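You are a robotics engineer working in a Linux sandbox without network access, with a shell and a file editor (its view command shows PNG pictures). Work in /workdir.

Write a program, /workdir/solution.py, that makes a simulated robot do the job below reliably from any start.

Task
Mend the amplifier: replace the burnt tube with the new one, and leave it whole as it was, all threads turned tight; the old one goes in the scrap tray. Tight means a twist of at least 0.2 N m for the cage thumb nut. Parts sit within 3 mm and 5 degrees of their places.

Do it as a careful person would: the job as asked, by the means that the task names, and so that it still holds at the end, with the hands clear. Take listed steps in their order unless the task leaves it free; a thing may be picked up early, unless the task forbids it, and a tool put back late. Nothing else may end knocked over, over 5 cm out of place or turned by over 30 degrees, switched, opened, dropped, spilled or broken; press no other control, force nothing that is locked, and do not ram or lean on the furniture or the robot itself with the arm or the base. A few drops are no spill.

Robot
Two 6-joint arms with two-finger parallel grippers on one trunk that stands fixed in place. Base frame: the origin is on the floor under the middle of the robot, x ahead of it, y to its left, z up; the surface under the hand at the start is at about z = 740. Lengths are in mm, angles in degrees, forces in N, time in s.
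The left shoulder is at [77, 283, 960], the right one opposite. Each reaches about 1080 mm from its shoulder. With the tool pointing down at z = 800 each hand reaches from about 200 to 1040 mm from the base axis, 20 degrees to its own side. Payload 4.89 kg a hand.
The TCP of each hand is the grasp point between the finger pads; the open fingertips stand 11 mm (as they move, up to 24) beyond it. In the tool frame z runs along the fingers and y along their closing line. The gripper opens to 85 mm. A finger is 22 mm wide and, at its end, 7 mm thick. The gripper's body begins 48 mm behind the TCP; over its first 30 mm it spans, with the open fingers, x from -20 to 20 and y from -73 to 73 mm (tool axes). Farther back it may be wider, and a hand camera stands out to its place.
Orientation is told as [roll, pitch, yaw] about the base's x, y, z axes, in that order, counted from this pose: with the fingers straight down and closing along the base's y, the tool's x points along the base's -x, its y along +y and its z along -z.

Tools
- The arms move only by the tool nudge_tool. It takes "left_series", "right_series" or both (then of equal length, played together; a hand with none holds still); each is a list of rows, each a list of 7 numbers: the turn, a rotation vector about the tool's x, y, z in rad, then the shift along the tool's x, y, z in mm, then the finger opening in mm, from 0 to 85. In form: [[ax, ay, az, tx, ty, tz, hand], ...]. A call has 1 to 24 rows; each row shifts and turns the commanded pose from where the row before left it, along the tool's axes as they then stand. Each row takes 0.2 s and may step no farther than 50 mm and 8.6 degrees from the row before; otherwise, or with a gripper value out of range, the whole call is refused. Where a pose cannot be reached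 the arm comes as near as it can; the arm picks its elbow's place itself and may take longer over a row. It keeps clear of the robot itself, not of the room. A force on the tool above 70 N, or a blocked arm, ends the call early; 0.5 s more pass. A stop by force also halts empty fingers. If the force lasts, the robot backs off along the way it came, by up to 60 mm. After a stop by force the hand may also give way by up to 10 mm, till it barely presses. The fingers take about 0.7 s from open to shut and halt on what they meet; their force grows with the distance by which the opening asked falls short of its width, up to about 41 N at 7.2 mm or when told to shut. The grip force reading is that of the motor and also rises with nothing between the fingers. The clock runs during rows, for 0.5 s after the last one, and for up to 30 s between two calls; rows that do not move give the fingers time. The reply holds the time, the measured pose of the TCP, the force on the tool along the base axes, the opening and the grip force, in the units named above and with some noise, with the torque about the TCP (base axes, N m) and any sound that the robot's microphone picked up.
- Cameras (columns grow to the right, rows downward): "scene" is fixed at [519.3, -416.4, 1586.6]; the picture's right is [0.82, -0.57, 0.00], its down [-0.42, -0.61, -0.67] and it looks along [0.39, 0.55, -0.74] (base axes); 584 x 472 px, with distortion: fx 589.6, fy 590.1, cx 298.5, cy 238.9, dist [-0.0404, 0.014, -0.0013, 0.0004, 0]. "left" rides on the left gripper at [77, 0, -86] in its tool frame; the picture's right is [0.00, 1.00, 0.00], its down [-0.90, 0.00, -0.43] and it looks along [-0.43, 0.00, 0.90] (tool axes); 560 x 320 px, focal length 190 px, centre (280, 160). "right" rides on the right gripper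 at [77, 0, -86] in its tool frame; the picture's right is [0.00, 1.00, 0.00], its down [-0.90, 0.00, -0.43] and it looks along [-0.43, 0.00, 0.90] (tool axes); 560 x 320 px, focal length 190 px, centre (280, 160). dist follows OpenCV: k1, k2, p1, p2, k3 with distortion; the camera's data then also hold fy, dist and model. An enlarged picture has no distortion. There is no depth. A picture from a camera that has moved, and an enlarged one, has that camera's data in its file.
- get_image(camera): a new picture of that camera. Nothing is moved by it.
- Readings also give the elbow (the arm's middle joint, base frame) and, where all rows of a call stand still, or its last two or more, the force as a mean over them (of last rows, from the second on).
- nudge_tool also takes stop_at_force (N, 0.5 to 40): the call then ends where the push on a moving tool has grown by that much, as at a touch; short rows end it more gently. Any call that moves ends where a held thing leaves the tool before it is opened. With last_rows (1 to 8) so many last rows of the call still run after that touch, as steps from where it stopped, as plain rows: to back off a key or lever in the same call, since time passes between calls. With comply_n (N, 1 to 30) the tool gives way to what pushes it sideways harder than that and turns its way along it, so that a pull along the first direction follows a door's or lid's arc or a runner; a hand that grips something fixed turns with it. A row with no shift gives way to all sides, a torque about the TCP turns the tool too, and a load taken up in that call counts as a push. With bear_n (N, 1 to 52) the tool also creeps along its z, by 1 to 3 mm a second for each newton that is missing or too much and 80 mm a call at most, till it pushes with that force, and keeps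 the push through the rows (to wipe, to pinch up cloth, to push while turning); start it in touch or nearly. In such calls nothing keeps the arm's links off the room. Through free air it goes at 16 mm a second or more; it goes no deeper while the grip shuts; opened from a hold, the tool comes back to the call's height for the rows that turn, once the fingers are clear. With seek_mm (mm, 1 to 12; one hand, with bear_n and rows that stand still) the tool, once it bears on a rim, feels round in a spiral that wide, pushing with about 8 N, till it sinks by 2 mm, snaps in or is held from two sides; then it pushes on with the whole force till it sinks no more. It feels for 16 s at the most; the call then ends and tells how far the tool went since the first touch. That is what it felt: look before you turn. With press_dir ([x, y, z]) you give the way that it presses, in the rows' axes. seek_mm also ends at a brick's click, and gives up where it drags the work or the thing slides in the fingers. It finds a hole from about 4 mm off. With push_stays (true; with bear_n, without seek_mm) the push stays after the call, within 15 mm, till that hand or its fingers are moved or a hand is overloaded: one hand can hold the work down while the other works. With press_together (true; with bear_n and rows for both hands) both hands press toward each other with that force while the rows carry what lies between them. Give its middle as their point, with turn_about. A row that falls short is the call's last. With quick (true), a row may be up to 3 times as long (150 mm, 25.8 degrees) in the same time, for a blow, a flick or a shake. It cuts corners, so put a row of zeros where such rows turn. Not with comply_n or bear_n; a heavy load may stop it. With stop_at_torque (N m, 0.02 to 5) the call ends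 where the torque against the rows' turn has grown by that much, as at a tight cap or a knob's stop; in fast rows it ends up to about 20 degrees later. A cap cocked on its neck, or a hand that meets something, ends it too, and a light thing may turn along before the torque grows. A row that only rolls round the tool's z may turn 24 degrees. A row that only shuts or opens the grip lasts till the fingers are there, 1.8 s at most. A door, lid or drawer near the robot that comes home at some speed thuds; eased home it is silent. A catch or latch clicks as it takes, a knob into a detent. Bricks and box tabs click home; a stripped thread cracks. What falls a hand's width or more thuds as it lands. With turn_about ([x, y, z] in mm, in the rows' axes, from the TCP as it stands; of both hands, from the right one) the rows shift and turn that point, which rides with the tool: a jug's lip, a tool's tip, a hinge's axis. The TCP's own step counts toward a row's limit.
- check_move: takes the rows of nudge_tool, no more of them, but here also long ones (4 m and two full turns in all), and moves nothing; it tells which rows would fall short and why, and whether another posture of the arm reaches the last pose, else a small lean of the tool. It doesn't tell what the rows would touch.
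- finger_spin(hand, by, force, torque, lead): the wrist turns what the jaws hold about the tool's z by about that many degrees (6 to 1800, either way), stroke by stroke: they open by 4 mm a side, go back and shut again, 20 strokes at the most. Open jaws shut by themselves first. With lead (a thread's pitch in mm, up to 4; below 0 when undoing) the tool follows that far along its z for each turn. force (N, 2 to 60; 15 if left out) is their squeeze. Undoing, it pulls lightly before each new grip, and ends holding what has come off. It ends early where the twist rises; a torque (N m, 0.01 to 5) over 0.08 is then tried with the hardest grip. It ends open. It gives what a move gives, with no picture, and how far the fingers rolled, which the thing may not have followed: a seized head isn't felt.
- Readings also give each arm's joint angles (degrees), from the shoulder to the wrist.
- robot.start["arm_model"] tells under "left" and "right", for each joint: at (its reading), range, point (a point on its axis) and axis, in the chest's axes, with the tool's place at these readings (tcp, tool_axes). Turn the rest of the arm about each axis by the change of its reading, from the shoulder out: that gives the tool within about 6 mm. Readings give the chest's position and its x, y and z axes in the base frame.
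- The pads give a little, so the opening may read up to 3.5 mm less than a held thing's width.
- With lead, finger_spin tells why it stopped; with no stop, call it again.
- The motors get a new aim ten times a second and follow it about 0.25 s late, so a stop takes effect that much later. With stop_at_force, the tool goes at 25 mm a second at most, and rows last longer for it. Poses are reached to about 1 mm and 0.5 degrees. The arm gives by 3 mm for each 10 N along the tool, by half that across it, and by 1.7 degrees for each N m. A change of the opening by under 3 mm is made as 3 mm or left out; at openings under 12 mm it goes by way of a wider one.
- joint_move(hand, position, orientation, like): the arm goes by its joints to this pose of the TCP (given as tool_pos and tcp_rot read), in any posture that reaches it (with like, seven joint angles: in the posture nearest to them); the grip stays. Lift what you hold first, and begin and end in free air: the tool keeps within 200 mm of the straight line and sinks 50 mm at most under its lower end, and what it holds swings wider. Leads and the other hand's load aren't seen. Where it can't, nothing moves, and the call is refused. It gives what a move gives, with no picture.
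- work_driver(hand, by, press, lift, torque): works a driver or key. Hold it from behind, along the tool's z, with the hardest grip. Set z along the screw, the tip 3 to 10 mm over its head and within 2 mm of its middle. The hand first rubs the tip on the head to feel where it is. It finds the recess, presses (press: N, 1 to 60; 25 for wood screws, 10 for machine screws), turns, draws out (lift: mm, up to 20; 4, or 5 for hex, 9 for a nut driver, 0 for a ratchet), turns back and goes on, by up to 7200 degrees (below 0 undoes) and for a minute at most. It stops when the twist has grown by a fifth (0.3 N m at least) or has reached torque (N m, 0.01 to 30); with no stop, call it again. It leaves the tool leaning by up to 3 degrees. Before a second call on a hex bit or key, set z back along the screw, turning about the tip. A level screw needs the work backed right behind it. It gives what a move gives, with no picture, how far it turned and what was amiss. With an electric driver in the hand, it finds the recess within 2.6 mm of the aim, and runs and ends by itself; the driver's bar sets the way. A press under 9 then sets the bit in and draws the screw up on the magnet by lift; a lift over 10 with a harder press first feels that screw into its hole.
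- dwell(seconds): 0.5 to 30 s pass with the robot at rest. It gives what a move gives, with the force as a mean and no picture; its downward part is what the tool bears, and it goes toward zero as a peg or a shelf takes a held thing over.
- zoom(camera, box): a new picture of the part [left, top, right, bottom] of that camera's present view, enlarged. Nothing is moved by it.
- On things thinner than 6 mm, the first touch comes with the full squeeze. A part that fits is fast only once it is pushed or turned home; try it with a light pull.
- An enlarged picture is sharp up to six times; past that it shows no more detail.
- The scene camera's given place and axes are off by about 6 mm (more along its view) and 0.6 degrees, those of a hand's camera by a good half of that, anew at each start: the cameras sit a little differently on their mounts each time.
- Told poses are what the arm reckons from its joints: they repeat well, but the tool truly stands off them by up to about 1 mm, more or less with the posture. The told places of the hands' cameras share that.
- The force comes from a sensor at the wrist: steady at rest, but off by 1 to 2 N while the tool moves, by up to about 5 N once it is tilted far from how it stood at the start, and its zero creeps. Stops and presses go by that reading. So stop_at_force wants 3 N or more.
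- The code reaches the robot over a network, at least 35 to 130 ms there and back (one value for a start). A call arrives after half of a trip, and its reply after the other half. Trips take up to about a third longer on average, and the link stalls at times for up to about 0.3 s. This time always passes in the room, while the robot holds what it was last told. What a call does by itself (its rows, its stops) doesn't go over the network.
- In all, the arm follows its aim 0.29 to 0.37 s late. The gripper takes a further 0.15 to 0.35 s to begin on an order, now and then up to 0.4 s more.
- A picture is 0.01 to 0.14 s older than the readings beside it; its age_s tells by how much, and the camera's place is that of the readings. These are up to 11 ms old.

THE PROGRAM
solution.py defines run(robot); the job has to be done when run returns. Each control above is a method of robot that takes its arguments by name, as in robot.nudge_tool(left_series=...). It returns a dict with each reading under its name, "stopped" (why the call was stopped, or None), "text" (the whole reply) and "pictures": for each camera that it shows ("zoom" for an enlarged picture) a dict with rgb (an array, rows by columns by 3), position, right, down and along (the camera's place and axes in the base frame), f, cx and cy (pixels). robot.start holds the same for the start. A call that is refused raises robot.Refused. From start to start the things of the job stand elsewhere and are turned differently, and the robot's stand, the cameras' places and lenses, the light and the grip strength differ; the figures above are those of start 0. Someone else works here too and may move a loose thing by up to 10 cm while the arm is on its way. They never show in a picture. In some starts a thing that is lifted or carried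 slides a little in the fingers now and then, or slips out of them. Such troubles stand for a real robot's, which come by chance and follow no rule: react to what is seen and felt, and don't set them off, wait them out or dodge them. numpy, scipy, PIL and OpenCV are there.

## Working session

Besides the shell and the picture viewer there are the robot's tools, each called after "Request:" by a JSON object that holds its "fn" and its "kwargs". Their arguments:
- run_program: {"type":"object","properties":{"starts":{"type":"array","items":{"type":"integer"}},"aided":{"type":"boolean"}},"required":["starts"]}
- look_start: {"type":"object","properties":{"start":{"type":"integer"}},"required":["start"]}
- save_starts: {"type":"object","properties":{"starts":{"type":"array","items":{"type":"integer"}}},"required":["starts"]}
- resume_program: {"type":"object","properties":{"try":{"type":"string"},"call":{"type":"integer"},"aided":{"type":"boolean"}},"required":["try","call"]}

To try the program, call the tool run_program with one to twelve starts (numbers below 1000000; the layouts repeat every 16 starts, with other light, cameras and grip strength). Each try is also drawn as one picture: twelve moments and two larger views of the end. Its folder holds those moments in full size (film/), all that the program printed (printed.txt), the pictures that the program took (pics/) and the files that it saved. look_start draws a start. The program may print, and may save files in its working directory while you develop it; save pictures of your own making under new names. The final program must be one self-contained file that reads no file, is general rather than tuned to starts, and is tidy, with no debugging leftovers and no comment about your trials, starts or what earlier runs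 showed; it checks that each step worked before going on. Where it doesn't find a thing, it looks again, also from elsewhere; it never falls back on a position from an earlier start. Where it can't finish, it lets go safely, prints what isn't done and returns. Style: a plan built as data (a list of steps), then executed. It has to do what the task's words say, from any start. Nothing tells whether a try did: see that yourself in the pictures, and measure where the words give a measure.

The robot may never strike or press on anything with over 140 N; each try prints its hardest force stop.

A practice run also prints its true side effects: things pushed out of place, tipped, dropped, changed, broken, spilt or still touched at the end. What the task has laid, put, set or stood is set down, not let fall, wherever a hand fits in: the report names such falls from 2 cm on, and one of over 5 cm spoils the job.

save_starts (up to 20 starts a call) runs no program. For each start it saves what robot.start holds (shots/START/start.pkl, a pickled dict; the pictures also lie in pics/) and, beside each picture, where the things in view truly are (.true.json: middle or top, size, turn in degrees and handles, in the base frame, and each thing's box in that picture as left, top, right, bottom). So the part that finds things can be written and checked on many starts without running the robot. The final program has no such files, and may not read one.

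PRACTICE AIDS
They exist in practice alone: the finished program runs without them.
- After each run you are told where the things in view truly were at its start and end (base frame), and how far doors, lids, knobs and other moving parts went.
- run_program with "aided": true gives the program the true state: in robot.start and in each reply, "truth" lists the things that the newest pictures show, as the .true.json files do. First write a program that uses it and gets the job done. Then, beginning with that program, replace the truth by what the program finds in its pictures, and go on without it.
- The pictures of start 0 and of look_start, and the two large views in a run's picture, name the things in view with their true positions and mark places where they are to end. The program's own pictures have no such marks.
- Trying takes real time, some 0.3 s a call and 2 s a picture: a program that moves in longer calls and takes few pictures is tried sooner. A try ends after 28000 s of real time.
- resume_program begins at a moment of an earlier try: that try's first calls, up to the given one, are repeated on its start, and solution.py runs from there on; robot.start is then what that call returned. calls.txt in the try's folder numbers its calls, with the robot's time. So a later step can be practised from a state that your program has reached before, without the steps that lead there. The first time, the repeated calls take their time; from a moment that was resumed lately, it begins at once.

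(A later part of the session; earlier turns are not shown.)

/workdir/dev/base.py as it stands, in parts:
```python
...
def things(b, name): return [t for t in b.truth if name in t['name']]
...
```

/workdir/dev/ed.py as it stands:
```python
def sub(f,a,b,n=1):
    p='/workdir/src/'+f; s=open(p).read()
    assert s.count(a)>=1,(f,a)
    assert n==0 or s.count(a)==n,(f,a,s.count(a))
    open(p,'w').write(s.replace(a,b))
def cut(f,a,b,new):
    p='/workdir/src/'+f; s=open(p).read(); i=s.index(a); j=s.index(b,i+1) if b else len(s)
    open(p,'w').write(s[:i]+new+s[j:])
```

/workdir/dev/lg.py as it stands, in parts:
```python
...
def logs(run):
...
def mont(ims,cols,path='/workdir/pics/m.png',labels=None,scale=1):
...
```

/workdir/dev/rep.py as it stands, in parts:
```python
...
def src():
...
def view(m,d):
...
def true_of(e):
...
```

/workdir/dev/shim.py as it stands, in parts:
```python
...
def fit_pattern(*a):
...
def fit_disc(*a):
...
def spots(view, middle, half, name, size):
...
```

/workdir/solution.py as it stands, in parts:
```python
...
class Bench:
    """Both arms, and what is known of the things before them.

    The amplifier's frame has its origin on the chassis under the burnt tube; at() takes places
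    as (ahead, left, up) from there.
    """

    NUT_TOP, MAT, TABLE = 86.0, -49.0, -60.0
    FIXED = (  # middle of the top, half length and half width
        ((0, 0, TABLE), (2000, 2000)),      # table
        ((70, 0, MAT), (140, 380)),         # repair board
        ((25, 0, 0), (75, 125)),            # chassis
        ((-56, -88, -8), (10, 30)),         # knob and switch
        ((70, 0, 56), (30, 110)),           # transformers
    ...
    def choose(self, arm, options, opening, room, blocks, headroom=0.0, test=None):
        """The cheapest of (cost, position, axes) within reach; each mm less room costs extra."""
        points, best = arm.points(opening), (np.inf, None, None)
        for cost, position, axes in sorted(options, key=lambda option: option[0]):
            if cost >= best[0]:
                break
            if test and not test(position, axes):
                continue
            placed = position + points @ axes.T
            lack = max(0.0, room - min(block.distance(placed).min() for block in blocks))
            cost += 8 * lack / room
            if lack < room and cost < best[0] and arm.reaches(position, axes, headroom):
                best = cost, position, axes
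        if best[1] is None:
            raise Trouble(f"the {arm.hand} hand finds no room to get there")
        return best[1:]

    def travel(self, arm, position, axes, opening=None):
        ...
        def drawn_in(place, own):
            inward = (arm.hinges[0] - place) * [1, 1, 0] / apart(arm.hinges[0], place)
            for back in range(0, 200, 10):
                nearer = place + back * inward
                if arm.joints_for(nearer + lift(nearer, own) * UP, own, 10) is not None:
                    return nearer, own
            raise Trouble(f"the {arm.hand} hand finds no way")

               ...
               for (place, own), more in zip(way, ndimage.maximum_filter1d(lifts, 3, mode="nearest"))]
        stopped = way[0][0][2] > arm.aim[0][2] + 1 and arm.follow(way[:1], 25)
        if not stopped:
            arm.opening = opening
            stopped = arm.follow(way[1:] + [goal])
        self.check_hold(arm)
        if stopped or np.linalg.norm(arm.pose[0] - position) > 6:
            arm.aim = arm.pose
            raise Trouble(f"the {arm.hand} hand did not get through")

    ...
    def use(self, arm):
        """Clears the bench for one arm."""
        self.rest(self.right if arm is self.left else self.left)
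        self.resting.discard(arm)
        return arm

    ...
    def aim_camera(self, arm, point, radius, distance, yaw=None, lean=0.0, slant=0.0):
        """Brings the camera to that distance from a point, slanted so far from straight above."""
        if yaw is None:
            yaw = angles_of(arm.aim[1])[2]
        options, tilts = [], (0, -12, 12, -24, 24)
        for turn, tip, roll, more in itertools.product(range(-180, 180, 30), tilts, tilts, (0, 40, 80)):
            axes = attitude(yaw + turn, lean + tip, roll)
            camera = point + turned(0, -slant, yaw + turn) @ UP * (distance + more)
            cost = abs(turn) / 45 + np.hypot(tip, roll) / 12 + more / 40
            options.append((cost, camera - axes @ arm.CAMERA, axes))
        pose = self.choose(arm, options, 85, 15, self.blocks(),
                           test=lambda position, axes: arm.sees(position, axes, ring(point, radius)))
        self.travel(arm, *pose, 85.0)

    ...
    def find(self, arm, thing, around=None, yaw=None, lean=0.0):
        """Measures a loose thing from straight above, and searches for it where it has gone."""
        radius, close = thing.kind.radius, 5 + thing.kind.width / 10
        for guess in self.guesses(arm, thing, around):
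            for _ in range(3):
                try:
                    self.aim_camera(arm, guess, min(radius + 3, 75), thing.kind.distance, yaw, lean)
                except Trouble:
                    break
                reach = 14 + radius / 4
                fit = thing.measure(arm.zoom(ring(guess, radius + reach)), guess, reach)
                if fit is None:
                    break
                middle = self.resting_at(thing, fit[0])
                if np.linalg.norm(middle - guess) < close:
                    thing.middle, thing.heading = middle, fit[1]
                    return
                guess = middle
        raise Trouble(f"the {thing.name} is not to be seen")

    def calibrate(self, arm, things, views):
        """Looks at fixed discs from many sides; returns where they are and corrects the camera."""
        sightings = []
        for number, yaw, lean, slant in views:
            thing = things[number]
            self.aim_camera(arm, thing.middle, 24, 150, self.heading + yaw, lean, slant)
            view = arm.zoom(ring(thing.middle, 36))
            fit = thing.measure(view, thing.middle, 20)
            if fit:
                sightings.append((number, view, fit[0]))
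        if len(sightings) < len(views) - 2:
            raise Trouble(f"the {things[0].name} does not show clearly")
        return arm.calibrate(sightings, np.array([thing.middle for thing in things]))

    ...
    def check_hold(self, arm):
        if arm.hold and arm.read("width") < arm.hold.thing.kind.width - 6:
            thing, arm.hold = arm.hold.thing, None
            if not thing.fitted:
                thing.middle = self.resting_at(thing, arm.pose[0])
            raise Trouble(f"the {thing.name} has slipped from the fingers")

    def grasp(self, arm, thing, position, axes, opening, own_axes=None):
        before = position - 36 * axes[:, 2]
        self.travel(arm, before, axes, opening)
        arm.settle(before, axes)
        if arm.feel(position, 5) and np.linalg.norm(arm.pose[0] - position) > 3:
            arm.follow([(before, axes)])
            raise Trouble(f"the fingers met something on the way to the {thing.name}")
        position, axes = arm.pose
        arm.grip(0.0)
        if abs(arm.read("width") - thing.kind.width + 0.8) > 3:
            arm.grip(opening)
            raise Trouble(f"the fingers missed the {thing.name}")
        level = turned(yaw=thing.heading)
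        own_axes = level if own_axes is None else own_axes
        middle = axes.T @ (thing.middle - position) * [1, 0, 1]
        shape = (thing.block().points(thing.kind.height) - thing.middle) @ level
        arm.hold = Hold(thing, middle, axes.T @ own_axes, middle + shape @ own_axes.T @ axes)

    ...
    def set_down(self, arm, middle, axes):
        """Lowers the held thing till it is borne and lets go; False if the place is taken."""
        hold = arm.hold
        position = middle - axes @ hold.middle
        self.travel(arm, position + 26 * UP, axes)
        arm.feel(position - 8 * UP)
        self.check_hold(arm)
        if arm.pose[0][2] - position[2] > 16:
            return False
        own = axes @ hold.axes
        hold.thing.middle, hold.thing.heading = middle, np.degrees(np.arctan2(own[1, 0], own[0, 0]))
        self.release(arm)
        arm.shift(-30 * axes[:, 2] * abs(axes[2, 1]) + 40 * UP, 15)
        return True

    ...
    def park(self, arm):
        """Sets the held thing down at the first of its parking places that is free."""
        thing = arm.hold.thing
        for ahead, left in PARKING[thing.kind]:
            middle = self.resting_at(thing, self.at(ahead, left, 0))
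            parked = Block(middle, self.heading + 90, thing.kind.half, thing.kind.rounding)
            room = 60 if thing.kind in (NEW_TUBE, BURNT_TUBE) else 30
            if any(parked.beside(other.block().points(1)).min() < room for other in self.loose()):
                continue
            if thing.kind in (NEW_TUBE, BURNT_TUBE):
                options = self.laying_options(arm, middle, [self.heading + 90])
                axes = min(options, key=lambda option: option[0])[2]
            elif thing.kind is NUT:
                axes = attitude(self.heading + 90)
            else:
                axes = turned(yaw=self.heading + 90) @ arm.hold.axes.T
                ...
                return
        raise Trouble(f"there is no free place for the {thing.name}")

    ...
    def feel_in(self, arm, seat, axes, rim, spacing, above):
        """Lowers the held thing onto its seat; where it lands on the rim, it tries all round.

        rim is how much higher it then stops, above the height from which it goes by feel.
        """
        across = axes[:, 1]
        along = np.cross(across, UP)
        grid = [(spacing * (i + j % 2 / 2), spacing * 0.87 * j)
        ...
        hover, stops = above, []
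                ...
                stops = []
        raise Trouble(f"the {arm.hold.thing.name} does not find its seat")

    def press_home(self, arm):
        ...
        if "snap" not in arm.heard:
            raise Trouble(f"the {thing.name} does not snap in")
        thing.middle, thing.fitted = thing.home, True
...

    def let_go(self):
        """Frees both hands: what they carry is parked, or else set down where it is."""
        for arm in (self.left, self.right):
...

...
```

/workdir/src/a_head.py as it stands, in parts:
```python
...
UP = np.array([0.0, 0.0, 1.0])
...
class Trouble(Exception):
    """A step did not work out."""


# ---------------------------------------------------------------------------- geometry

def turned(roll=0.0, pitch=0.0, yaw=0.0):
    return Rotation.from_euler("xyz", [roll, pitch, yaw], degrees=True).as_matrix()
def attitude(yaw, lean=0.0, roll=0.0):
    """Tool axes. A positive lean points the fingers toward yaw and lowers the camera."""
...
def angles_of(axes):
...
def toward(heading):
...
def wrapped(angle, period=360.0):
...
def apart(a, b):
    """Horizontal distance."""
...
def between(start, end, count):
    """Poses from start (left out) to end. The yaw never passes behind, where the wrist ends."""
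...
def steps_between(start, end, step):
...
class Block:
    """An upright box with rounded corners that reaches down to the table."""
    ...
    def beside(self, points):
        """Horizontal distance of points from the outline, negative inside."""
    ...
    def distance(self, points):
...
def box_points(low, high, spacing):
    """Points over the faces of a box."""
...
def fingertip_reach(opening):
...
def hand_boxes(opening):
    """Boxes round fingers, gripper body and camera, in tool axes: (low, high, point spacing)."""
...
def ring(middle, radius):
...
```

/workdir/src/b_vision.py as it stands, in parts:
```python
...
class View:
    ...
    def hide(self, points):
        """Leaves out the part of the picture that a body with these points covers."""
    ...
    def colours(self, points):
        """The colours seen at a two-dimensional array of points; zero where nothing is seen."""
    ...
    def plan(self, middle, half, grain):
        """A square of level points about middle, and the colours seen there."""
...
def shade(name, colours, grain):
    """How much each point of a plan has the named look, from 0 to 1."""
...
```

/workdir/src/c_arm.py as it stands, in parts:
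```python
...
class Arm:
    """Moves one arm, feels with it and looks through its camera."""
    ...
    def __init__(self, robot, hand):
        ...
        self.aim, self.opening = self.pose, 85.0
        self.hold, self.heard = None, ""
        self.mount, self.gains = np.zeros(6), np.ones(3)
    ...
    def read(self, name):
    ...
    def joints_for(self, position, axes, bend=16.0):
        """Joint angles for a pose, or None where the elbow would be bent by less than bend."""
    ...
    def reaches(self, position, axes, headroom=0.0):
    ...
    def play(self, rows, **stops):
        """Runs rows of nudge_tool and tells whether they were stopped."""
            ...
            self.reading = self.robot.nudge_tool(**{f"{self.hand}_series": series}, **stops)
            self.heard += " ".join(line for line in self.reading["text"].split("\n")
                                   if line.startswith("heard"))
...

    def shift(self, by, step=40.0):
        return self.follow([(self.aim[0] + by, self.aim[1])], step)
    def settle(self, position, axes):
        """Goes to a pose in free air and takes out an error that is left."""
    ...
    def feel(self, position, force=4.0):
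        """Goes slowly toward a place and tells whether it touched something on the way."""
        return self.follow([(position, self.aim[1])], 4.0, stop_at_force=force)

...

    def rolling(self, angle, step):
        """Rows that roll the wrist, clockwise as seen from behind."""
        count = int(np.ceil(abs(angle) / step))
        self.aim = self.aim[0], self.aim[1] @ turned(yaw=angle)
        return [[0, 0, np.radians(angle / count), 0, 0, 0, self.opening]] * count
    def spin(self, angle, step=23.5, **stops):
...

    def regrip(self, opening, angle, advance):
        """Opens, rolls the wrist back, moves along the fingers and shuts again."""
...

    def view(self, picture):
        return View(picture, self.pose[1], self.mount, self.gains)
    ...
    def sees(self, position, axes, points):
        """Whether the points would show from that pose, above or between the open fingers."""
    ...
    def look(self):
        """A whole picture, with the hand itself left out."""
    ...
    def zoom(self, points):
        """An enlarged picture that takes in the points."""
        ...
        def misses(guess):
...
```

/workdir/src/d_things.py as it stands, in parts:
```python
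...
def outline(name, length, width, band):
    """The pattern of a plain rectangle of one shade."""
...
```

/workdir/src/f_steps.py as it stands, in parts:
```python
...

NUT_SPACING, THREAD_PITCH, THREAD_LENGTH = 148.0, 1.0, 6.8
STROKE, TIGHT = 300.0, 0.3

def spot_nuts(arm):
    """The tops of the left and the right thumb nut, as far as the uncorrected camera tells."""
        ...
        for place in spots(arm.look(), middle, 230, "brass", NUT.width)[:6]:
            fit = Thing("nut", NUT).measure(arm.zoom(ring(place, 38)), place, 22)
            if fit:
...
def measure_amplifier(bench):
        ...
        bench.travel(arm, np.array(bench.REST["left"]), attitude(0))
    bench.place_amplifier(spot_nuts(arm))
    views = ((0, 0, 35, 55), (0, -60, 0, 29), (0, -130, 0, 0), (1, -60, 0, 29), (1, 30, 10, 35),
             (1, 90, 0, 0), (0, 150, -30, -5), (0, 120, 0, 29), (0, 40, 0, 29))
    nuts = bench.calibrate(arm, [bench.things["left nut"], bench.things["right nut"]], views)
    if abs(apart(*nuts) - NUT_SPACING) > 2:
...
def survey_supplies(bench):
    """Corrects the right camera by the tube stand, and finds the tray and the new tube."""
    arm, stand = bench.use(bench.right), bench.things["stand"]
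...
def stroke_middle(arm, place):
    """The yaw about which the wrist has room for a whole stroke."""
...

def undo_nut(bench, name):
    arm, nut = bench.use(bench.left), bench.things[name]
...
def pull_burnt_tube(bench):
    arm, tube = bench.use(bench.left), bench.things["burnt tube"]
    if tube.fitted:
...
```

```bash
cd /workdir; python3 - <<'E'
import sys; sys.path.insert(0,'dev')
from rep import *
np.set_printoptions(suppress=True,precision=1)
ims=[];m=src()
for run in ('015','016'):
  for s,l in logs(run).items():
    step=None; probes=[]; meas=None; g=None;park=None
    for e in l:
        if e['t']=='step': step=e['what']; st=e['state'] if step=='put on the cage' else locals().get('st')
        if step=='take off the cage' and e['t']=='call' and e['args'].get('stop_at_force')==4: park=np.array(e['pos'])
        if step=='take off the cage' and e['t']=='call' and e['args'].get('stop_at_force')==15: g0=np.array(e['pos'])
        if step=='put on the cage':
            if e['t']=='measure' and e['out']: meas=e
            if e['t']=='call' and e['args'].get('stop_at_force')==5: g=np.array(e['pos'])
            if e['t']=='call' and e['args'].get('stop_at_force')==4: probes.append(e['pos'])
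    if meas and probes:
        t=true_of(meas); tc=np.array(t['centre'][:2])
        print(s,'meas-true',meas['out'][0][:2]-tc,'dyaw',round(m.wrapped(meas['out'][1]-t['yaw'],180),1),'kin-true',(park-g0+st['things']['cage'][2])[:2]-tc,'first',np.array(probes[0])[:2]-g[:2]+tc,'last',np.array(probes[-1])[:2]-g[:2]+tc,len(probes),'home',st['things']['cage'][2][:2], round(st['heading'],1))
        if len(ims)<6: ims.append(view(m,meas['view']).picture['rgb'])
mont(ims,2)
E
```

```text
4 meas-true [0.8 1.5] dyaw 0.5 kin-true [-0.6 -0.1] first [870.3 138.9] last [869.1 140.5] 3 home [870.2 140. ] 0.0
5 meas-true [0.7 2.3] dyaw 0.0 kin-true [0.8 1.4] first [869.1 138.2] last [869.  140.3] 3 home [869.7 140.8] 0.0
7 meas-true [0.4 1.7] dyaw 0.0 kin-true [-0.2 -0.6] first [869.4 137.2] last [868.1 139.3] 13 home [869.8 138.8] -0.2
1 meas-true [0.3 1.9] dyaw 0.0 kin-true [1.1 1.1] first [870.2 138.1] last [868.4 140.9] 13 home [869.6 140.2] 0.1
3 meas-true [1.2 1.2] dyaw 0.5 kin-true [ 0.6 -0.1] first [868.2 188. ] last [866.7 189.4] 7 home [870.2 189.5] -0.1
6 meas-true [0.7 1.8] dyaw 0.0 kin-true [ 0.4 -0.1] first [870.6 139. ] last [870.6 139. ] 1 home [870.1 140.6] 0.1
8 meas-true [1.  1.7] dyaw 0.5 kin-true [-0.1  0.4] first [869.7 138.8] last [869.7 138.8] 2 home [870.5 140.2] 0.0
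9 meas-true [0.3 1.1] dyaw 0.0 kin-true [ 0.6 -0.4] first [870.  139.3] last [870.  139.3] 2 home [869.5 139.6] 0.0
10 meas-true [1.2 3. ] dyaw 0.0 kin-true [0.3 0.2] first [868.1 137.1] last [868.3 140. ] 9 home [869.9 139.7] 0.1
11 meas-true [1.5 2.3] dyaw 0.0 kin-true [0.3 0. ] first [868.4 137.5] last [868.9 139.2] 3 home [869.9 140. ] 0.0
12 meas-true [0.9 1.3] dyaw 0.0 kin-true [-0.8  0. ] first [867.9 137.2] last [865.1 139.2] 25 home [869.9 139.2] -0.1
13 meas-true [0.6 2. ] dyaw 0.0 kin-true [ 0.1 -0.4] first [869.6 139.1] last [869.3 139.4] 3 home [869.9 139.8] 0.0
15 meas-true [0.8 1.3] dyaw 0.0 kin-true [-1.  -0.2] first [868.8 138.8] last [868.8 138.8] 1 home [870.3 139.6] 0.0
```

View /workdir/pics/m.png

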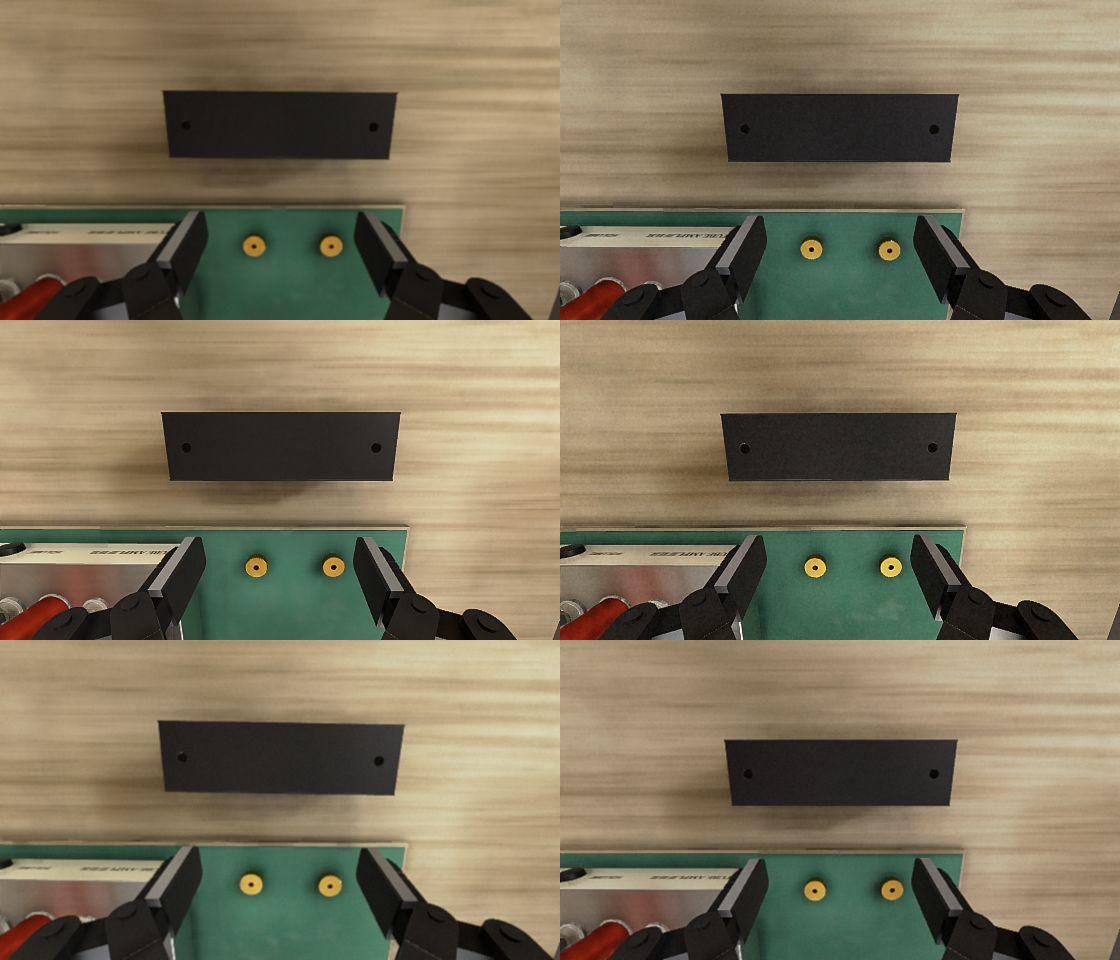

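```bash
cd /workdir; cat > /tmp/t.py <<'E'
import sys; sys.path.insert(0,'/workdir/dev')
from rep import *
np.set_printoptions(suppress=True,precision=1,linewidth=200)
m=src(); E=[]
for run in ('015','016'):
  for s,l in logs(run).items():
    for e in l:
        if e['t']=='measure' and e['name']=='cage' and e['out']: E.append(e)
for sh,L,W in (('grey',180,52),('black',180,52),('black',176,52),('black',184,52),('black',180,54)):
    out=[]
    for e in E:
        v=view(m,e['view']); t=true_of(e)
        mid,h,sc=m.fit_pattern(v,e['guess'],m.outline(sh,L,W,4),20,0.8)
        out.append([*(mid[:2]-t['centre'][:2]),m.wrapped(h-t['yaw'],180),sc*10])
    out=np.array(out); print(sh,L,W,out.mean(0),out.std(0))
e=E[0]; v=view(m,e['view']); t=true_of(e); c=np.array([*t['centre'][:2],e['guess'][2]])
ys=np.arange(-96,96.1,1.0); col=v.colours((c+ys[:,None]*[0,1,0]+[10,0,0])[None])[0]; print(col[:12,1],col[-12:,1])
p,cc=v.plan(c,110,0.8); mont([cc.clip(0,255),m.shade('grey',cc,.8)*255,m.shade('black',cc,.8)*255],3,scale=1.3)
E
python3 /tmp/t.py
```

```text
grey 180 52 [0.8 1.8 0.1 6.8] [0.3 0.5 0.2 0.5]
black 180 52 [0.1 0.3 0.3 7. ] [0.4 0.4 0.4 0.3]
black 176 52 [ 0.1 -0.5  0.2  7.1] [0.4 0.6 0.4 0.3]
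black 184 52 [0.1 2.8 0.2 5.9] [0.4 0.5 0.3 0.2]
black 180 54 [ 0.9  0.3 -0.3  6. ] [0.5 0.4 0.4 0.3]
[72.6 71.5 69.7 67.9 66.1 62.2 47.  29.  22.4 22.1 21.7 22.1] [ 33.   33.   33.   34.6  55.9  95.1 113.5 113.7 114.8 116.6 117.2 118. ]
```

```bash
cd /workdir; cp -r src src_v1; cat > src/d_things.py <<'E'


# ---------------------------------------------------------------------------- the things

@dataclass(frozen=True)
class Kind:
    """Size and looks of a thing in one way of resting on a level surface."""
    half: tuple              # half length and half width, less the rounding
    rounding: float
    height: float
    rise: float              # height of the point called its middle
    shade: str
    distance: float          # from which the camera measures it
    disc: tuple = None       # radius, hole and tint of a round top face, or else
    pattern: tuple = None    # its strips for fit_pattern
    least: float = 0.5       # the score that the pattern has to reach
    depths: tuple = ()       # how far past its middle the fingertips may reach, best first
    margin: float = 12.0     # how much wider than the thing the fingers open
    pull: float = 12.0       # the force allowed for taking it out of the amplifier
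    places: tuple = ()       # where it is parked, (ahead, left) in the amplifier's frame
    rolls: bool = False      # it lies on its round side
    righting: tuple = None   # of a fallen thing: its upright axes, as a turn of its own

    @property
    def radius(self):
        return float(np.hypot(*self.half)) + self.rounding

    @property
    def width(self):
        return 2 * (self.half[1] + self.rounding)

    @property
    def length(self):
        return 2 * (self.half[0] + self.rounding)

    def measure(self, view, guess, reach):
        """The middle and heading of such a thing as the view shows it near guess, or None."""
        if self.disc:
            fit = fit_disc(view, guess, *self.disc, reach)
            return (fit[0], 0.0) if fit and abs(fit[1] / self.disc[0] - 1) < 0.13 else None
        grain = float(np.clip(self.radius / 100, 0.3, 0.8))
        middle, heading, score = fit_pattern(view, guess, self.pattern, reach, grain)
        return (middle, heading) if score > self.least else None


def outline(name, length, width, band):
    """The pattern of a plain rectangle of one shade."""
    end, side, corner = length / 2, width / 2, 2 * band
    return ((name, 0.5, corner - end, end - corner, side - band, side),
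            (name, -0.5, corner - end, end - corner, side, side + band),
            (name, 0.25, -end, band - end, 0, side - corner),
            (name, -0.25, -end - band, -end, 0, side - corner),
            (name, 0.25, end - band, end, 0, side - corner),
            (name, -0.25, end, end + band, 0, side - corner))


LYING = dict(depths=(7, 5, 3), margin=8, rolls=True,
             places=((-210, -140), (-210, -40), (-210, -240), (-270, -90), (-270, -190)))
CAGE_PLACES = ((-175, 230), (-250, 230), (-175, 350))

STAND = Kind((0, 0), 20, 12, 12, "wood", 150, disc=(19.8, 6.5, (1, 0, -0.5)))
TRAY = Kind((57, 37), 8, 28, 28, "yellow", 200, pattern=outline("yellow", 130, 90, 5), least=0.45)
NUT = Kind((0, 0), 13, 13, 13, "brass", 140, disc=(12.6, 3.8, (1, 0, -1.0)), depths=(10.4, 8, 6),
           places=((-25, 200), (-25, 290), (55, 320), (55, 210)))
NUT_ON_EDGE = Kind((6.5, 12.5), 0, 25, 12.5, "brass", 140, pattern=outline("brass", 13, 25, 2),
                   least=0.35, righting=(0, 90, 0), **LYING)
CAN = Kind((0, 0), 14, 62, 62, "red", 140, disc=(13.8, -1, (1, -1, 0)), depths=(27.5, 20, 12),
           margin=14, pull=40, places=((-135, 40), (-220, 40), (50, 245), (50, 330)))
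CAN_LYING = Kind((31, 14), 0, 28, 14, "red", 140, pattern=outline("red", 64, 28, 3),
                 righting=(0, 90, 0), **LYING)
CAGE = Kind((90, 26), 0, 73, 73, "black", 170, pattern=outline("black", 179, 51.5, 4),
            depths=(24.5, 18, 12), margin=24, places=CAGE_PLACES)
CAGE_ON_SIDE = Kind((90, 36.5), 0, 52, 52, "black", 170, pattern=outline("black", 179, 73, 4),
                    depths=(15, 11), places=CAGE_PLACES, righting=(-90, 0, 0))
NEW_TUBE = Kind((18.5, 3), 8, 22, 11, "grey", 150, least=0.55, pull=40, **LYING, pattern=(
    ("line", 0.25, -11.1, -9.9, 0, 8), ("line", 0.25, 9.9, 11.1, 0, 8),          # mica rings
    ("line", -0.5, -9, 9, 0, 8), ("grey", 0.3, -9, 9, 0, 5),                     # plate
    ("line", 0.2, -26, -13, 0, 6), ("grey", -0.2, -26, -13, 6.5, 11),            # pins
    ("grey", 0.3, 14, 23, 0, 8), ("grey", -0.3, -20, 24, 12, 15)))               # dome, around
BURNT_TUBE = Kind((18.5, 3), 8, 22, 11, "black", 150, pull=40, **LYING, pattern=(
    ("black", 0.8, -18, 13, 0, 10.5), ("black", -0.5, -18, 13, 11.5, 15),        # sooted glass
    ("black", -0.3, 14.5, 22, 0, 8), ("grey", 0.2, 14.5, 23, 0, 8),              # white top
    ("line", 0.3, -27, -21.5, 0, 6)))                                            # pins


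class Thing:
    """What is known of one thing. The first of its postures is the one to work with."""

    def __init__(self, name, *postures):
        self.name, self.postures, self.kind = name, postures, postures[0]
        self.middle, self.heading = None, 0.0
        self.home = None        # its middle when fitted in the amplifier
        self.fitted = False
        self.astray = False     # it fell or sits badly, and has to be brought back first

    def block(self):
        kind = self.kind
        top = self.middle + (kind.height - kind.rise) * UP
        return Block(top, self.heading, kind.half, kind.rounding)


@dataclass
class Hold:
    """How a thing sits in the hand, in tool axes."""
    thing: Thing
    width: float
    middle: np.ndarray
    axes: np.ndarray
    points: np.ndarray
E
cat > src/e_bench.py <<'E'


# ---------------------------------------------------------------------------- the bench

class Bench:
    """Both arms, and what is known of the things before them.

    The amplifier's frame has its origin on the chassis under the burnt tube; at() takes places
    as (ahead, left, up) from there.
    """

    NUT_TOP, TUBE_TOP, MAT, TABLE = 86.0, 55.0, -49.0, -60.0
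    FLOORS = (  # middle of the top, half length and half width, rounding
        ((0, 0, TABLE), (2000, 2000), 0),                                       # table
        ((70, 0, MAT), (140, 380), 0),                                          # repair board
        ((25, 0, 0), (75, 125), 0))                                             # chassis
    FITTINGS = (
        ((-56, -88, -8), (10, 30), 0),                                          # knob and switch
        ((70, 0, 56), (30, 110), 0),                                            # transformers
        ((0, 0, 10), (0, 0), 14),                                               # socket
        ((0, 40, TUBE_TOP), (0, 0), 13), ((0, -40, TUBE_TOP), (0, 0), 13),      # good tubes
        ((0, 74, NUT_TOP), (0, 0), 8), ((0, -74, NUT_TOP), (0, 0), 8))          # posts
    REST = {"left": (560.0, 400.0, 980.0), "right": (520.0, -350.0, 980.0)}

    def __init__(self, robot):
        self.left, self.right = Arm(robot, "left"), Arm(robot, "right")
        self.origin, self.heading, self.resting = None, 0.0, set()
        self.setbacks, self.chance = 0, np.random.default_rng(0)
        self.things = {thing.name: thing for thing in (
            Thing("left nut", NUT, NUT_ON_EDGE), Thing("right nut", NUT, NUT_ON_EDGE),
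            Thing("cage", CAGE, CAGE_ON_SIDE), Thing("can", CAN, CAN_LYING),
            Thing("burnt tube", BURNT_TUBE), Thing("new tube", NEW_TUBE),
            Thing("tray", TRAY), Thing("stand", STAND))}

    # ---- where things are

    def at(self, ahead, left, up):
        return self.origin + turned(yaw=self.heading) @ [ahead, left, up]

    def place_amplifier(self, nuts):
        """Sets the amplifier's frame and the homes of its parts by the tops of both nuts."""
        across = nuts[0] - nuts[1]
        self.heading = np.degrees(np.arctan2(-across[0], across[1]))
        self.origin = np.mean(nuts, axis=0) - self.NUT_TOP * UP
        homes = {"left nut": nuts[0], "right nut": nuts[1], "cage": self.at(0, 0, 73),
                 "can": self.at(0, 0, 64), "burnt tube": self.at(0, 0, 28.5),
                 "new tube": self.at(0, 0, 28.5)}
        for name, home in homes.items():
            self.things[name].home = home
            if self.things[name].fitted:
                self.mark_fitted(self.things[name])

    def mark_fitted(self, thing):
        thing.kind, thing.fitted = thing.postures[0], True
        thing.middle, thing.heading = thing.home, self.heading + 90

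    def fixed(self, parts):
        return [Block(self.at(*top), self.heading, half, rounding) for top, half, rounding in parts]

    def floors(self):
        """The surfaces that a thing can come to rest on, from low to high."""
        cage = self.things["cage"]
        return self.fixed(self.FLOORS) + ([cage.block()] if cage.fitted and not cage.astray else [])

    def others(self, but=None):
        held = [arm.hold.thing for arm in (self.left, self.right) if arm.hold]
        return [thing for thing in self.things.values()
                if thing.middle is not None and thing not in (but, *held)]

    def blocks(self, but=None):
        """All that stands in the way."""
        if self.origin is None:
            return []
        upright_tube, = self.fixed([((0, 0, self.TUBE_TOP), (0, 0), 13)])
        return self.fixed(self.FLOORS + self.FITTINGS) + [
            upright_tube if thing.fitted and thing.kind.rolls else thing.block()
            for thing in self.others(but)]

    def resting_at(self, kind, place):
        """The middle of such a thing when it rests at that place."""
        floor = max(block.top[2] for block in self.floors() if block.beside(place) < 0)
        return np.array([place[0], place[1], floor + kind.rise])

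    def scrapped(self, thing):
        return thing.kind is BURNT_TUBE and self.things["tray"].block().beside(thing.middle) < -12

    # ---- moving

    def choose(self, arm, options, points, room, blocks, headroom=0.0, test=None):
        """The cheapest of (cost, position, axes) within reach that keeps the points clear.

        Less room than asked costs extra. After setbacks the costs are shaken, to try other ways.
        """
        shake, best = 0.4 * self.setbacks, (np.inf, None, None)
        options = [(cost + shake * self.chance.random(), *pose) for cost, *pose in options]
        for cost, position, axes in sorted(options, key=lambda option: option[0]):
            if cost >= best[0]:
                break
            if test and not test(position, axes):
                continue
            placed = position + points @ axes.T
            clearance = min(block.distance(placed).min() for block in blocks)
            cost += 8 * max(0.0, 1 - clearance / room)
            if clearance > room / 4 and cost < best[0] and arm.reaches(position, axes, headroom):
                best = cost, position, axes
        if best[1] is None:
            raise Trouble(f"the {arm.hand} hand finds no room to get there")
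        return best[1:]

    def travel(self, arm, position, axes, opening=None):
        """Goes to a pose over whatever is in the way, and carries a held thing low."""
        if opening is None:
            opening = arm.opening
        points, blocks = arm.points(max(opening, arm.opening)), self.blocks()

        def raised(place, own):
            placed = place + points @ own.T
            lacks = [block.top[2] + 14 - placed[block.beside(placed) < 18, 2].min(initial=np.inf)
                     for block in blocks]
            return place + max([0.0, *lacks]) * UP

        def within_reach(place, own):
            inward = (arm.hinges[0] - place) * [1, 1, 0] / apart(arm.hinges[0], place)
            for back in range(0, 200, 10):
                nearer = raised(place + back * inward, own)
                if arm.joints_for(nearer, own, 10) is not None:
                    return nearer, own
            raise Trouble(f"the {arm.hand} hand finds no way")

        start, goal = arm.aim, (position, axes)
        way = between(start, goal, steps_between(start, goal, 25))[:-1]
        if arm.hold:
            way = [(np.array([*place[:2], min(start[0][2], position[2])]), own) for place, own in way]
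        way = [(raised(*start), start[1]), *(within_reach(*pose) for pose in way), (raised(*goal), axes)]
        heights = ndimage.maximum_filter1d([place[2] for place, _ in way], 3, mode="nearest")
        way = [(np.array([*place[:2], height]), own) for (place, own), height in zip(way, heights)]
        rows = arm.rows_to(way[:1], 25) + [arm.still()]
        arm.opening = opening
        stopped = arm.play(rows + arm.rows_to(way[1:] + [goal], 40) + [arm.still()])
        self.check_hold(arm)
        if stopped or np.linalg.norm(arm.pose[0] - position) > 6:
            arm.shift(25 * UP)
            raise Trouble(f"the {arm.hand} hand did not get through")

    def rest(self, arm):
        if arm not in self.resting:
            self.travel(arm, np.array(self.REST[arm.hand]), attitude(0), 85.0)
            self.resting.add(arm)

    def use(self, arm):
        """Clears the bench for one arm."""
        self.rest(self.right if arm is self.left else self.left)
        self.resting.discard(arm)
        return arm

    # ---- looking

    def aim_camera(self, arm, point, radius, distance, yaw=None, lean=0.0, slant=0.0, spread=180):
        """Brings the camera to that distance from a point, slanted so far from straight above.

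        It looks toward yaw, or up to spread beside that.
        """
        if yaw is None:
            yaw = angles_of(arm.aim[1])[2]
        options, turns, tilts = [], range(-spread, spread + 1, 30), (0, -12, 12, -24, 24)
        for turn, tip, roll, more in itertools.product(turns, tilts, tilts, (0, 40, 80)):
            axes = attitude(yaw + turn, lean + tip, roll)
            camera = point + turned(0, -slant, yaw + turn) @ UP * (distance + more)
            cost = abs(turn) / 45 + np.hypot(tip, roll) / 12 + more / 40
            options.append((cost, camera - axes @ arm.CAMERA, axes))
        pose = self.choose(arm, options, arm.points(85), 15, self.blocks(),
                           test=lambda position, axes: arm.sees(position, axes, ring(point, radius)))
        self.travel(arm, *pose, 85.0)

    def guesses(self, arm, thing, around):
        """Where to look for a thing: where it was left, then what shows in wider pictures."""
        kind = thing.postures[0]
        if thing.middle is not None:
            around = thing.middle
            if not thing.astray:
                yield around
        for ahead, left, yaw in ((0, 0, 0), (-110, 0, 60), (-40, -130, -40), (-40, 130, 40)):
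            middle = self.at(0, 0, self.MAT + 0.6 * kind.height)
            middle[:2] = around[:2] + (ahead, left)
            try:
                self.aim_camera(arm, middle, 20, 270, self.heading + yaw, slant=15)
            except Trouble:
                continue
            view, places = arm.look(), []
            table, board, *tops = self.floors()
            for floor in [*tops[::-1], board]:
                for block in self.blocks(thing):
                    if block.top[2] > floor.top[2] + 1:
                        view.hide(block.points(block.top[2] - floor.top[2]))
                middle[2] = floor.top[2] + 0.6 * kind.height
                extent = -20 if kind is STAND else 280 if floor is board else 0
                places += [place for place in spots(view, middle, 230, kind.shade, kind.width)
                           if floor.beside(place) < extent and place[0] < self.at(190, 0, 0)[0]][:3]
            yield from sorted(places, key=lambda place: apart(place, around))[:4]
            if kind is BURNT_TUBE and apart(self.things["tray"].middle, around) < 120:
                yield self.things["tray"].middle

    def recognise(self, arm, thing, guess):
        """Posture, middle and heading of the thing as the camera shows it near guess, or None."""
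        for kind in thing.postures:
            middle, reach = self.resting_at(kind, guess), 14 + kind.radius / 3
            fit = kind.measure(arm.zoom(ring(middle, kind.radius + reach)), middle, reach)
            if fit:
                return kind, self.resting_at(kind, fit[0]), fit[1]
        return None

    def find(self, arm, thing, around=None, yaw=None, lean=0.0):
        """Measures a loose thing from straight above, and searches for it where it has gone."""
        kind = thing.postures[0]
        for guess in self.guesses(arm, thing, around):
            for _ in range(3):
                point = self.resting_at(kind, guess)
                try:
                    self.aim_camera(arm, point, min(kind.radius + 3, 75), kind.distance, yaw, lean)
                except Trouble:
                    break
                seen = self.recognise(arm, thing, guess)
                if seen is None:
                    break
                if np.linalg.norm(self.resting_at(kind, seen[1]) - point) < 5 + kind.width / 10:
                    thing.kind, thing.middle, thing.heading = seen
                    return
                guess = seen[1]
        raise Trouble(f"the {thing.name} is not to be seen")

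    def calibrate(self, arm, things, views):
        """Looks at fixed discs from many sides; returns where they are and corrects the camera."""
        sightings = []
        for number, yaw, lean, slant in views:
            thing = things[number]
            self.aim_camera(arm, thing.middle, 24, 150, self.heading + yaw, lean, slant)
            view = arm.zoom(ring(thing.middle, 36))
            fit = thing.kind.measure(view, thing.middle, 20)
            if fit:
                sightings.append((number, view, fit[0]))
        if len(sightings) < len(views) - 2:
            raise Trouble(f"the {things[0].name} does not show clearly")
        return arm.calibrate(sightings, np.array([thing.middle for thing in things]))

    # ---- taking

    def check_hold(self, arm):
        """Notes where the held thing has fallen, if it is gone from the fingers."""
        hold = arm.hold
        if hold and (arm.dropped or arm.read("width") < hold.width - 6):
            thing, place, arm.hold = hold.thing, arm.pose[0] + arm.pose[1] @ hold.middle, None
            thing.fitted, thing.astray = False, True
            thing.middle = self.resting_at(thing.kind, place)
            if apart(place, thing.home) < 25:
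                self.mark_fitted(thing)
            raise Trouble(f"the {thing.name} has slipped from the fingers")

    def grasp(self, arm, thing, position, axes, width=None, own_axes=None):
        """Comes up to a pose along the fingers and shuts them on the thing."""
        width = width or thing.kind.width
        before = position - APPROACH * axes[:, 2]
        self.travel(arm, before, axes, width + thing.kind.margin)
        arm.settle(before, axes)
        if arm.feel(position, 5) and np.linalg.norm(arm.pose[0] - position) > 3:
            arm.follow([(before, axes)])
            raise Trouble(f"the fingers met something on the way to the {thing.name}")
        position, axes = arm.pose
        arm.grip(0.0)
        if abs(arm.read("width") - width + 0.8) > 3:
            arm.grip(width + thing.kind.margin)
            arm.follow([(before, axes)])
            raise Trouble(f"the fingers missed the {thing.name}")
        level = turned(yaw=thing.heading)
        own_axes = axes.T @ (level if own_axes is None else own_axes)
        middle = axes.T @ (thing.middle - position) * [1, 0, 1]
        shape = (thing.block().points(thing.kind.height) - thing.middle) @ level
        arm.hold = Hold(thing, width, middle, own_axes, middle + shape @ own_axes.T)
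        arm.dropped = False

    def pick(self, arm, thing, options, width=None):
        """Grasps a loose thing in the best of these poses."""
        hand = arm.points((width or thing.kind.width) + thing.kind.margin)
        swept = np.vstack([hand, hand - [0, 0, APPROACH / 2], hand - [0, 0, APPROACH]])
        astray, thing.astray = thing.astray, True
        pose = self.choose(arm, options, swept, 3.0, self.blocks(thing), 45)
        thing.astray = astray
        self.grasp(arm, thing, *pose, width)

    def grips(self, arm, thing, turns, leans=(0,), rolls=(0,), slides=(0,), width=None):
        """(cost, position, axes) for gripping a loose thing from above."""
        reach, yaw = fingertip_reach(width or thing.kind.width), angles_of(arm.aim[1])[2]
        for turn, lean, roll in itertools.product(turns, leans, rolls):
            axes = attitude(thing.heading + turn, lean, roll)
            effort = abs(wrapped(thing.heading + turn - yaw)) / 500 + abs(lean) / 25 + abs(roll) / 20
            for slide, (rank, depth) in itertools.product(slides, enumerate(thing.kind.depths)):
                position = thing.middle + slide * toward(thing.heading) + (depth - reach) * axes[:, 2]
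                yield effort + abs(slide) / thing.kind.radius * 4 + rank / 2, position, axes

    def pick_upright(self, arm, thing):
        """Takes a loose nut, can or cage squarely from above."""
        self.find(arm, thing, yaw=self.heading + (90 if thing.kind.disc else 0))
        if thing.kind.righting:
            thing.astray = True
            raise Trouble(f"the {thing.name} has fallen over")
        self.pick(arm, thing, self.grips(arm, thing, range(0, 360, 30 if thing.kind.disc else 180)))

    def pick_anyhow(self, arm, thing):
        """Takes a loose thing, leaning as its neighbours ask, and by its ends if hemmed in."""
        kind, leans = thing.kind, range(-30, 31, 10)
        turns = range(0, 360, 30 if kind.disc else 180)
        rolls = range(-24, 25, 8) if kind.rolls else (0,)
        slides = np.unique(np.linspace(-0.5, 0.5, 7) * kind.half[0])
        try:
            self.pick(arm, thing, self.grips(arm, thing, turns, leans, rolls, slides))
        except NoRoom:
            if not kind.rolls:
                raise
            self.pick(arm, thing, self.grips(arm, thing, (90, 270), leans, width=kind.length), kind.length)

    def grip_fitted(self, thing, yaw=None):
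        """Takes hold of a part where it sits in the amplifier."""
        arm, kind = self.use(self.left), thing.kind
        if kind.rolls:
            axes = attitude(self.heading, 45)
            self.grasp(arm, thing, slanted_grip(thing.home - 4.5 * UP, axes), axes,
                       own_axes=turned(0, -90, self.heading))
        else:
            position = thing.home + (fingertip_reach(kind.width) - kind.depths[0]) * UP
            self.grasp(arm, thing, position, attitude(thing.heading if yaw is None else yaw))
        return arm

    def lift_off(self, arm):
        """Draws the held part straight up off its socket or studs."""
        thing, start = arm.hold.thing, arm.aim[0]
        caught = arm.feel(start + 32 * UP, thing.kind.pull)
        self.check_hold(arm)
        if caught:
            arm.feel(start)
            raise Trouble(f"the {thing.name} is caught")
        thing.fitted = False

    # ---- putting

    def release(self, arm):
        hold, arm.hold = arm.hold, None
        arm.grip(hold.width + hold.thing.kind.margin)

    def set_down(self, arm, middle, tilt=0.0):
        """Lowers the held thing till it is borne and lets go; False if the place is taken."""
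        hold, thing, options = arm.hold, arm.hold.thing, []
        rolls = range(-40, 41, 4) if thing.kind.rolls else (tilt,)
        for turn, roll in itertools.product(range(-180, 180, 30), rolls):
            axes = turned(roll, 0, self.heading + 90 + turn) @ hold.axes.T
            swing = abs(angles_of(axes)[2] - angles_of(arm.aim[1])[2])
            cost = swing / 500 + (0 if thing.kind.disc else abs(turn) / 60) + 4 * abs(axes[2, 1]) + axes[2, 2]
            options.append((cost, middle - axes @ hold.middle + 36 * UP, axes))
        above, axes = self.choose(arm, options, arm.points(0), 10, self.blocks(), 20)
        self.travel(arm, above, axes)
        arm.settle(above, axes)
        arm.feel(above - 54 * UP)
        self.check_hold(arm)
        position, axes = arm.pose
        if above[2] - position[2] < 20:
            return False
        own = axes @ hold.axes
        thing.middle = np.array([*(position + axes @ hold.middle)[:2], middle[2]])
        thing.heading = np.degrees(np.arctan2(own[1, 0], own[0, 0]))
        self.release(arm)
        arm.shift(-45 * axes[:, 2], 15)
        return True

    def park(self, arm, tilt=0.0):
        """Sets the held thing down at the first of its parking places that is free."""
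        thing = arm.hold.thing
        for ahead, left in thing.kind.places:
            middle = self.resting_at(thing.kind, self.at(ahead, left, 0))
            if all(other.block().beside(middle) > thing.kind.radius + 35 for other in self.others()):
                if self.set_down(arm, middle, tilt):
                    thing.astray = bool(thing.kind.righting)
                    return
        raise Trouble(f"there is no free place for the {thing.name}")

    def probe(self, arm, seat, rim, slack):
        """Lowers the held thing till it is borne, sidestepping what it only grazes.

        Returns how far above the seat it has stopped. slack is the force read in free air.
        """
        height = np.inf
        for _ in range(5):
            arm.feel(np.array([*arm.aim[0][:2], seat[2] - 12]))
            self.check_hold(arm)
            before, height = height, arm.pose[0][2] - seat[2]
            push = arm.read("force") - slack
            aside = np.hypot(*push[:2])
            if height < rim / 2:
                break
            if aside > max(1.5, push[2]):
                arm.shift(0.9 * push * [1, 1, 0] / aside)
            elif height < 1.4 * rim or before - height < 0.7:
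                break
        return height

    def feel_in(self, arm, middle, axes, above, rim, spacing, stretch):
        """Lowers the held thing onto its seat; where it lands on the rim, it tries all round.

        It goes by feel from so far above, and stops higher by rim where it misses. The tries
        lie spacing apart, and reach farther by stretch where the thing can shift in the fingers.
        Returns the force read in free air.
        """
        seat, across = middle - axes @ arm.hold.middle, axes[:, 1]
        grid = [(i + j % 2 / 2, 0.87 * j) for i, j in itertools.product(range(-8, 9), range(-4, 5))]
        grid.sort(key=lambda offset: np.hypot(offset[0], stretch * offset[1]))
        places = [seat + spacing * (i * np.cross(across, UP) + j * across) for i, j in grid[:50]]
        self.travel(arm, seat + above * UP, axes)
        slack, hover, stops, expected = arm.read("force"), above, [], 0.0
        while places and sum(height > 3 * rim for height, _ in stops) < 8:
            place = places.pop(0)
            arm.settle(place + hover * UP, axes)
            height = self.probe(arm, seat, rim, slack)
            if height < expected + rim / 2:
                return slack
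            lowest, best = min(stops + [(height, place)], key=lambda stop: stop[0])
            steps = [other - lowest for other, _ in stops + [(height, place)]]
            if lowest < 14 and not expected and any(0.75 * rim < step < 1.3 * rim for step in steps):
                if lowest == height:    # it has slid in the fingers, and the rim lies higher too
                    return slack
                expected = lowest
                places.insert(0, best)
            stops.append((height, place))
            hover = max(height for height, _ in stops[-6:]) + 2.5
            arm.shift((hover - height) * UP)
        raise Trouble(f"the {arm.hold.thing.name} does not find its seat")

    def press_home(self, arm, top, slack):
        """Pushes the held can or tube down till it snaps in, at need with the fingertips."""
        thing = arm.hold.thing
        snapped = arm.push_down(slack)
        self.mark_fitted(thing)
        self.release(arm)
        arm.shift(-APPROACH * arm.aim[1][:, 2], 15)
        if not snapped:
            thing.astray, touch = True, top + fingertip_reach(0) * UP
            self.travel(arm, touch + 20 * UP, attitude(self.heading + 90), 0.0)
            slack = arm.read("force")
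            arm.feel(touch - 4 * UP)
            if arm.pose[0][2] - touch[2] > 5 or not arm.push_down(slack):
                raise Trouble(f"the {thing.name} does not snap in")
            thing.astray = False

    # ---- after a mishap

    def point_at_top(self, arm, thing):
        """Turns a fallen can's or cage's heading so that its plain end counts as the top."""
        kind, upright, roughness = thing.kind, thing.postures[0], []
        centre = thing.middle + (kind.height / 2 - kind.rise) * UP
        for turn in (0, 180):
            out = turned(yaw=thing.heading + turn) @ turned(*kind.righting) @ UP
            face, inward = centre + upright.height / 2 * out, np.degrees(np.arctan2(-out[1], -out[0]))
            self.aim_camera(arm, face, 15, 160, inward, 25, 50, spread=30)
            along, up = np.meshgrid(np.linspace(-0.33, 0.33, 80), np.linspace(-0.33, 0.33, 40))
            points = face + along[..., None] * upright.length * np.cross(out, UP) + up[..., None] * kind.height * UP
            colours = arm.zoom(ring(face, upright.radius + 10)).colours(points)
            roughness.append(np.log(colours[..., 0] + 10).std())
        thing.heading += 180 * (roughness[0] > roughness[1])

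    def stand_up(self, thing):
        """Sets a fallen nut, can or cage upright again."""
        arm = self.use(self.left)
        self.find(arm, thing)
        kind, upright = thing.kind, thing.postures[0]
        if kind is upright:
            thing.astray = False
            return
        if upright is not NUT:
            self.point_at_top(arm, thing)
        if kind.rolls:
            poses = attitude(thing.heading, -45), attitude(thing.heading + 180, 45)
            point = thing.middle + 4.5 * toward(thing.heading)
            self.pick(arm, thing, [(0, slanted_grip(point, axes), axes) for axes in poses])
        else:
            self.pick(arm, thing, self.grips(arm, thing, (0, 180)))
        hold = arm.hold
        centre = hold.middle + (kind.height / 2 - kind.rise) * hold.axes[:, 2]
        hold.axes = hold.axes @ turned(*kind.righting)
        hold.middle, thing.kind = centre + upright.height / 2 * hold.axes[:, 2], upright
        self.park(arm, 0.0 if kind.rolls else CAGE_TILT)

    def fetch(self, thing):
        """Brings a loose thing to its parking place with whichever hand can get at it."""
        arms = sorted((self.left, self.right), key=lambda arm: apart(arm.hinges[0], thing.middle))
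        for arm in arms[::-1] if self.setbacks % 3 == 2 else arms:
            self.find(self.use(arm), thing)
            if self.scrapped(thing):
                thing.astray = False
                return
            try:
                self.pick_anyhow(arm, thing)
            except NoRoom:
                continue
            return self.park(arm)
        raise Trouble(f"no hand can get at the {thing.name}")

    def gather(self):
        """Brings what has fallen or sits badly back to its parking place, upright."""
        for thing in self.things.values():
            if thing.astray and thing.fitted:
                try:
                    self.grip_fitted(thing)
                except Trouble:
                    thing.fitted = False
                    thing.middle = self.resting_at(thing.kind, thing.home)
                else:
                    thing.astray = False
                    self.lift_off(self.left)
                    self.park(self.left)
            if thing.astray:
                self.fetch(thing)
            if thing.astray:
                self.stand_up(thing)

    def let_go(self):
        """Frees both hands: what they carry is parked, or else set down where it is."""
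        for arm in (self.left, self.right):
            try:
                self.check_hold(arm)
                if arm.hold and not arm.hold.thing.fitted:
                    self.park(arm)
            except Trouble:
                if arm.hold:
                    arm.feel(arm.pose[0] - 250 * UP)
                    thing = arm.hold.thing
                    thing.middle, thing.astray = self.resting_at(thing.kind, arm.pose[0]), True
            if arm.hold:
                self.release(arm)


APPROACH = 36.0
CAGE_TILT = -24.0    # the hand cannot turn the cage farther, and from here it tips upright


def slanted_grip(point, axes):
    """Where the hand holds a round thing at 45 degrees, so that it can both stand and lie."""
    return point - 21.5 * axes[:, 2]
E
python3 - <<'E'
import sys; sys.path.insert(0,'dev')
from ed import *
sub('a_head.py','''    """A step did not work out."""
''','''    """A step did not work out."""


class NoRoom(Trouble):
    """A hand cannot get to where it is wanted."""
''')
sub('e_bench.py','raise Trouble(f"the {arm.hand} hand finds no room','raise NoRoom(f"the {arm.hand} hand finds no room')
sub('c_arm.py','self.hold, self.heard = None, ""','self.hold, self.dropped, self.snapped = None, False, False')
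cut('c_arm.py','            self.heard += ','    def shift(self','''            self.snapped |= any(line.startswith("heard") and "snap" in line
                                for line in self.reading["text"].split("\\n"))
            self.dropped |= "left the tool" in (self.reading["stopped"] or "")
            if self.reading["stopped"] or "out of reach" in self.reading["text"]:
                self.aim = self.pose
                return True
        return False

    def still(self):
        return [0] * 6 + [self.opening]

    def rows_to(self, poses, step):
        """Rows that lead through the poses in straight lines."""
        rows = []
        for goal in poses:
            for position, axes in between(self.aim, goal, steps_between(self.aim, goal, step)):
                here, own = self.aim
                rows.append([*Rotation.from_matrix(own.T @ axes).as_rotvec(),
                             *(own.T @ (position - here)), self.opening])
                self.aim = position, axes
        return rows

    def follow(self, poses, step=40.0):
        return self.play(self.rows_to(poses, step) + [self.still()])

''')
cut('c_arm.py','        return self.follow([(position, self.aim[1])], 4.0','    def rolling','''        return self.play(self.rows_to([(position, self.aim[1])], 4.0), stop_at_force=force)

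    def push_down(self, slack):
        """Pushes harder and harder, giving way to the sides, and tells whether something snapped in."""
        start = self.pose[0][2]
        while not self.snapped and start - self.aim[0][2] < 36 and start - self.pose[0][2] < 9:
            push = self.read("force") - slack
            if push[2] > 48 or self.shift(push * [0.08, 0.08, 0] - 3 * UP, 1.5):
                break
        self.shift((self.pose[0][2] - self.aim[0][2]) * UP)
        return self.snapped

    def grip(self, opening):
        self.opening = min(opening, 85.0)
        self.play([self.still()])

''')
cut('c_arm.py','    def regrip(self','    def view(self','''    def regrip(self, opening, angle, position):
        """Opens, rolls the wrist back, moves to that place and shuts again."""
        self.opening = opening
        rows = [self.still(), *self.rolling(angle, 23.5), *self.rows_to([(position, self.aim[1])], 40)]
        self.opening = 0.0
        self.play(rows + [self.still()])

    def points(self, opening):
        """The outside of the hand and of what it holds, in tool axes."""
        parts = [box_points(*box) for box in hand_boxes(self.hold.width if self.hold else opening)]
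        return np.vstack(parts + ([self.hold.points] if self.hold else []))

''')
sub('f_steps.py','NUT_SPACING, THREAD_PITCH, THREAD_LENGTH = 148.0, 1.0, 6.8\nSTROKE, TIGHT = 300.0, 0.3',
'''NUT_SPACING, THREAD_PITCH, THREAD_LENGTH = 148.0, 1.0, 6.0
STROKE = 300.0
TIGHT, TIGHT_ENOUGH = 0.3, 0.25    # N m''')
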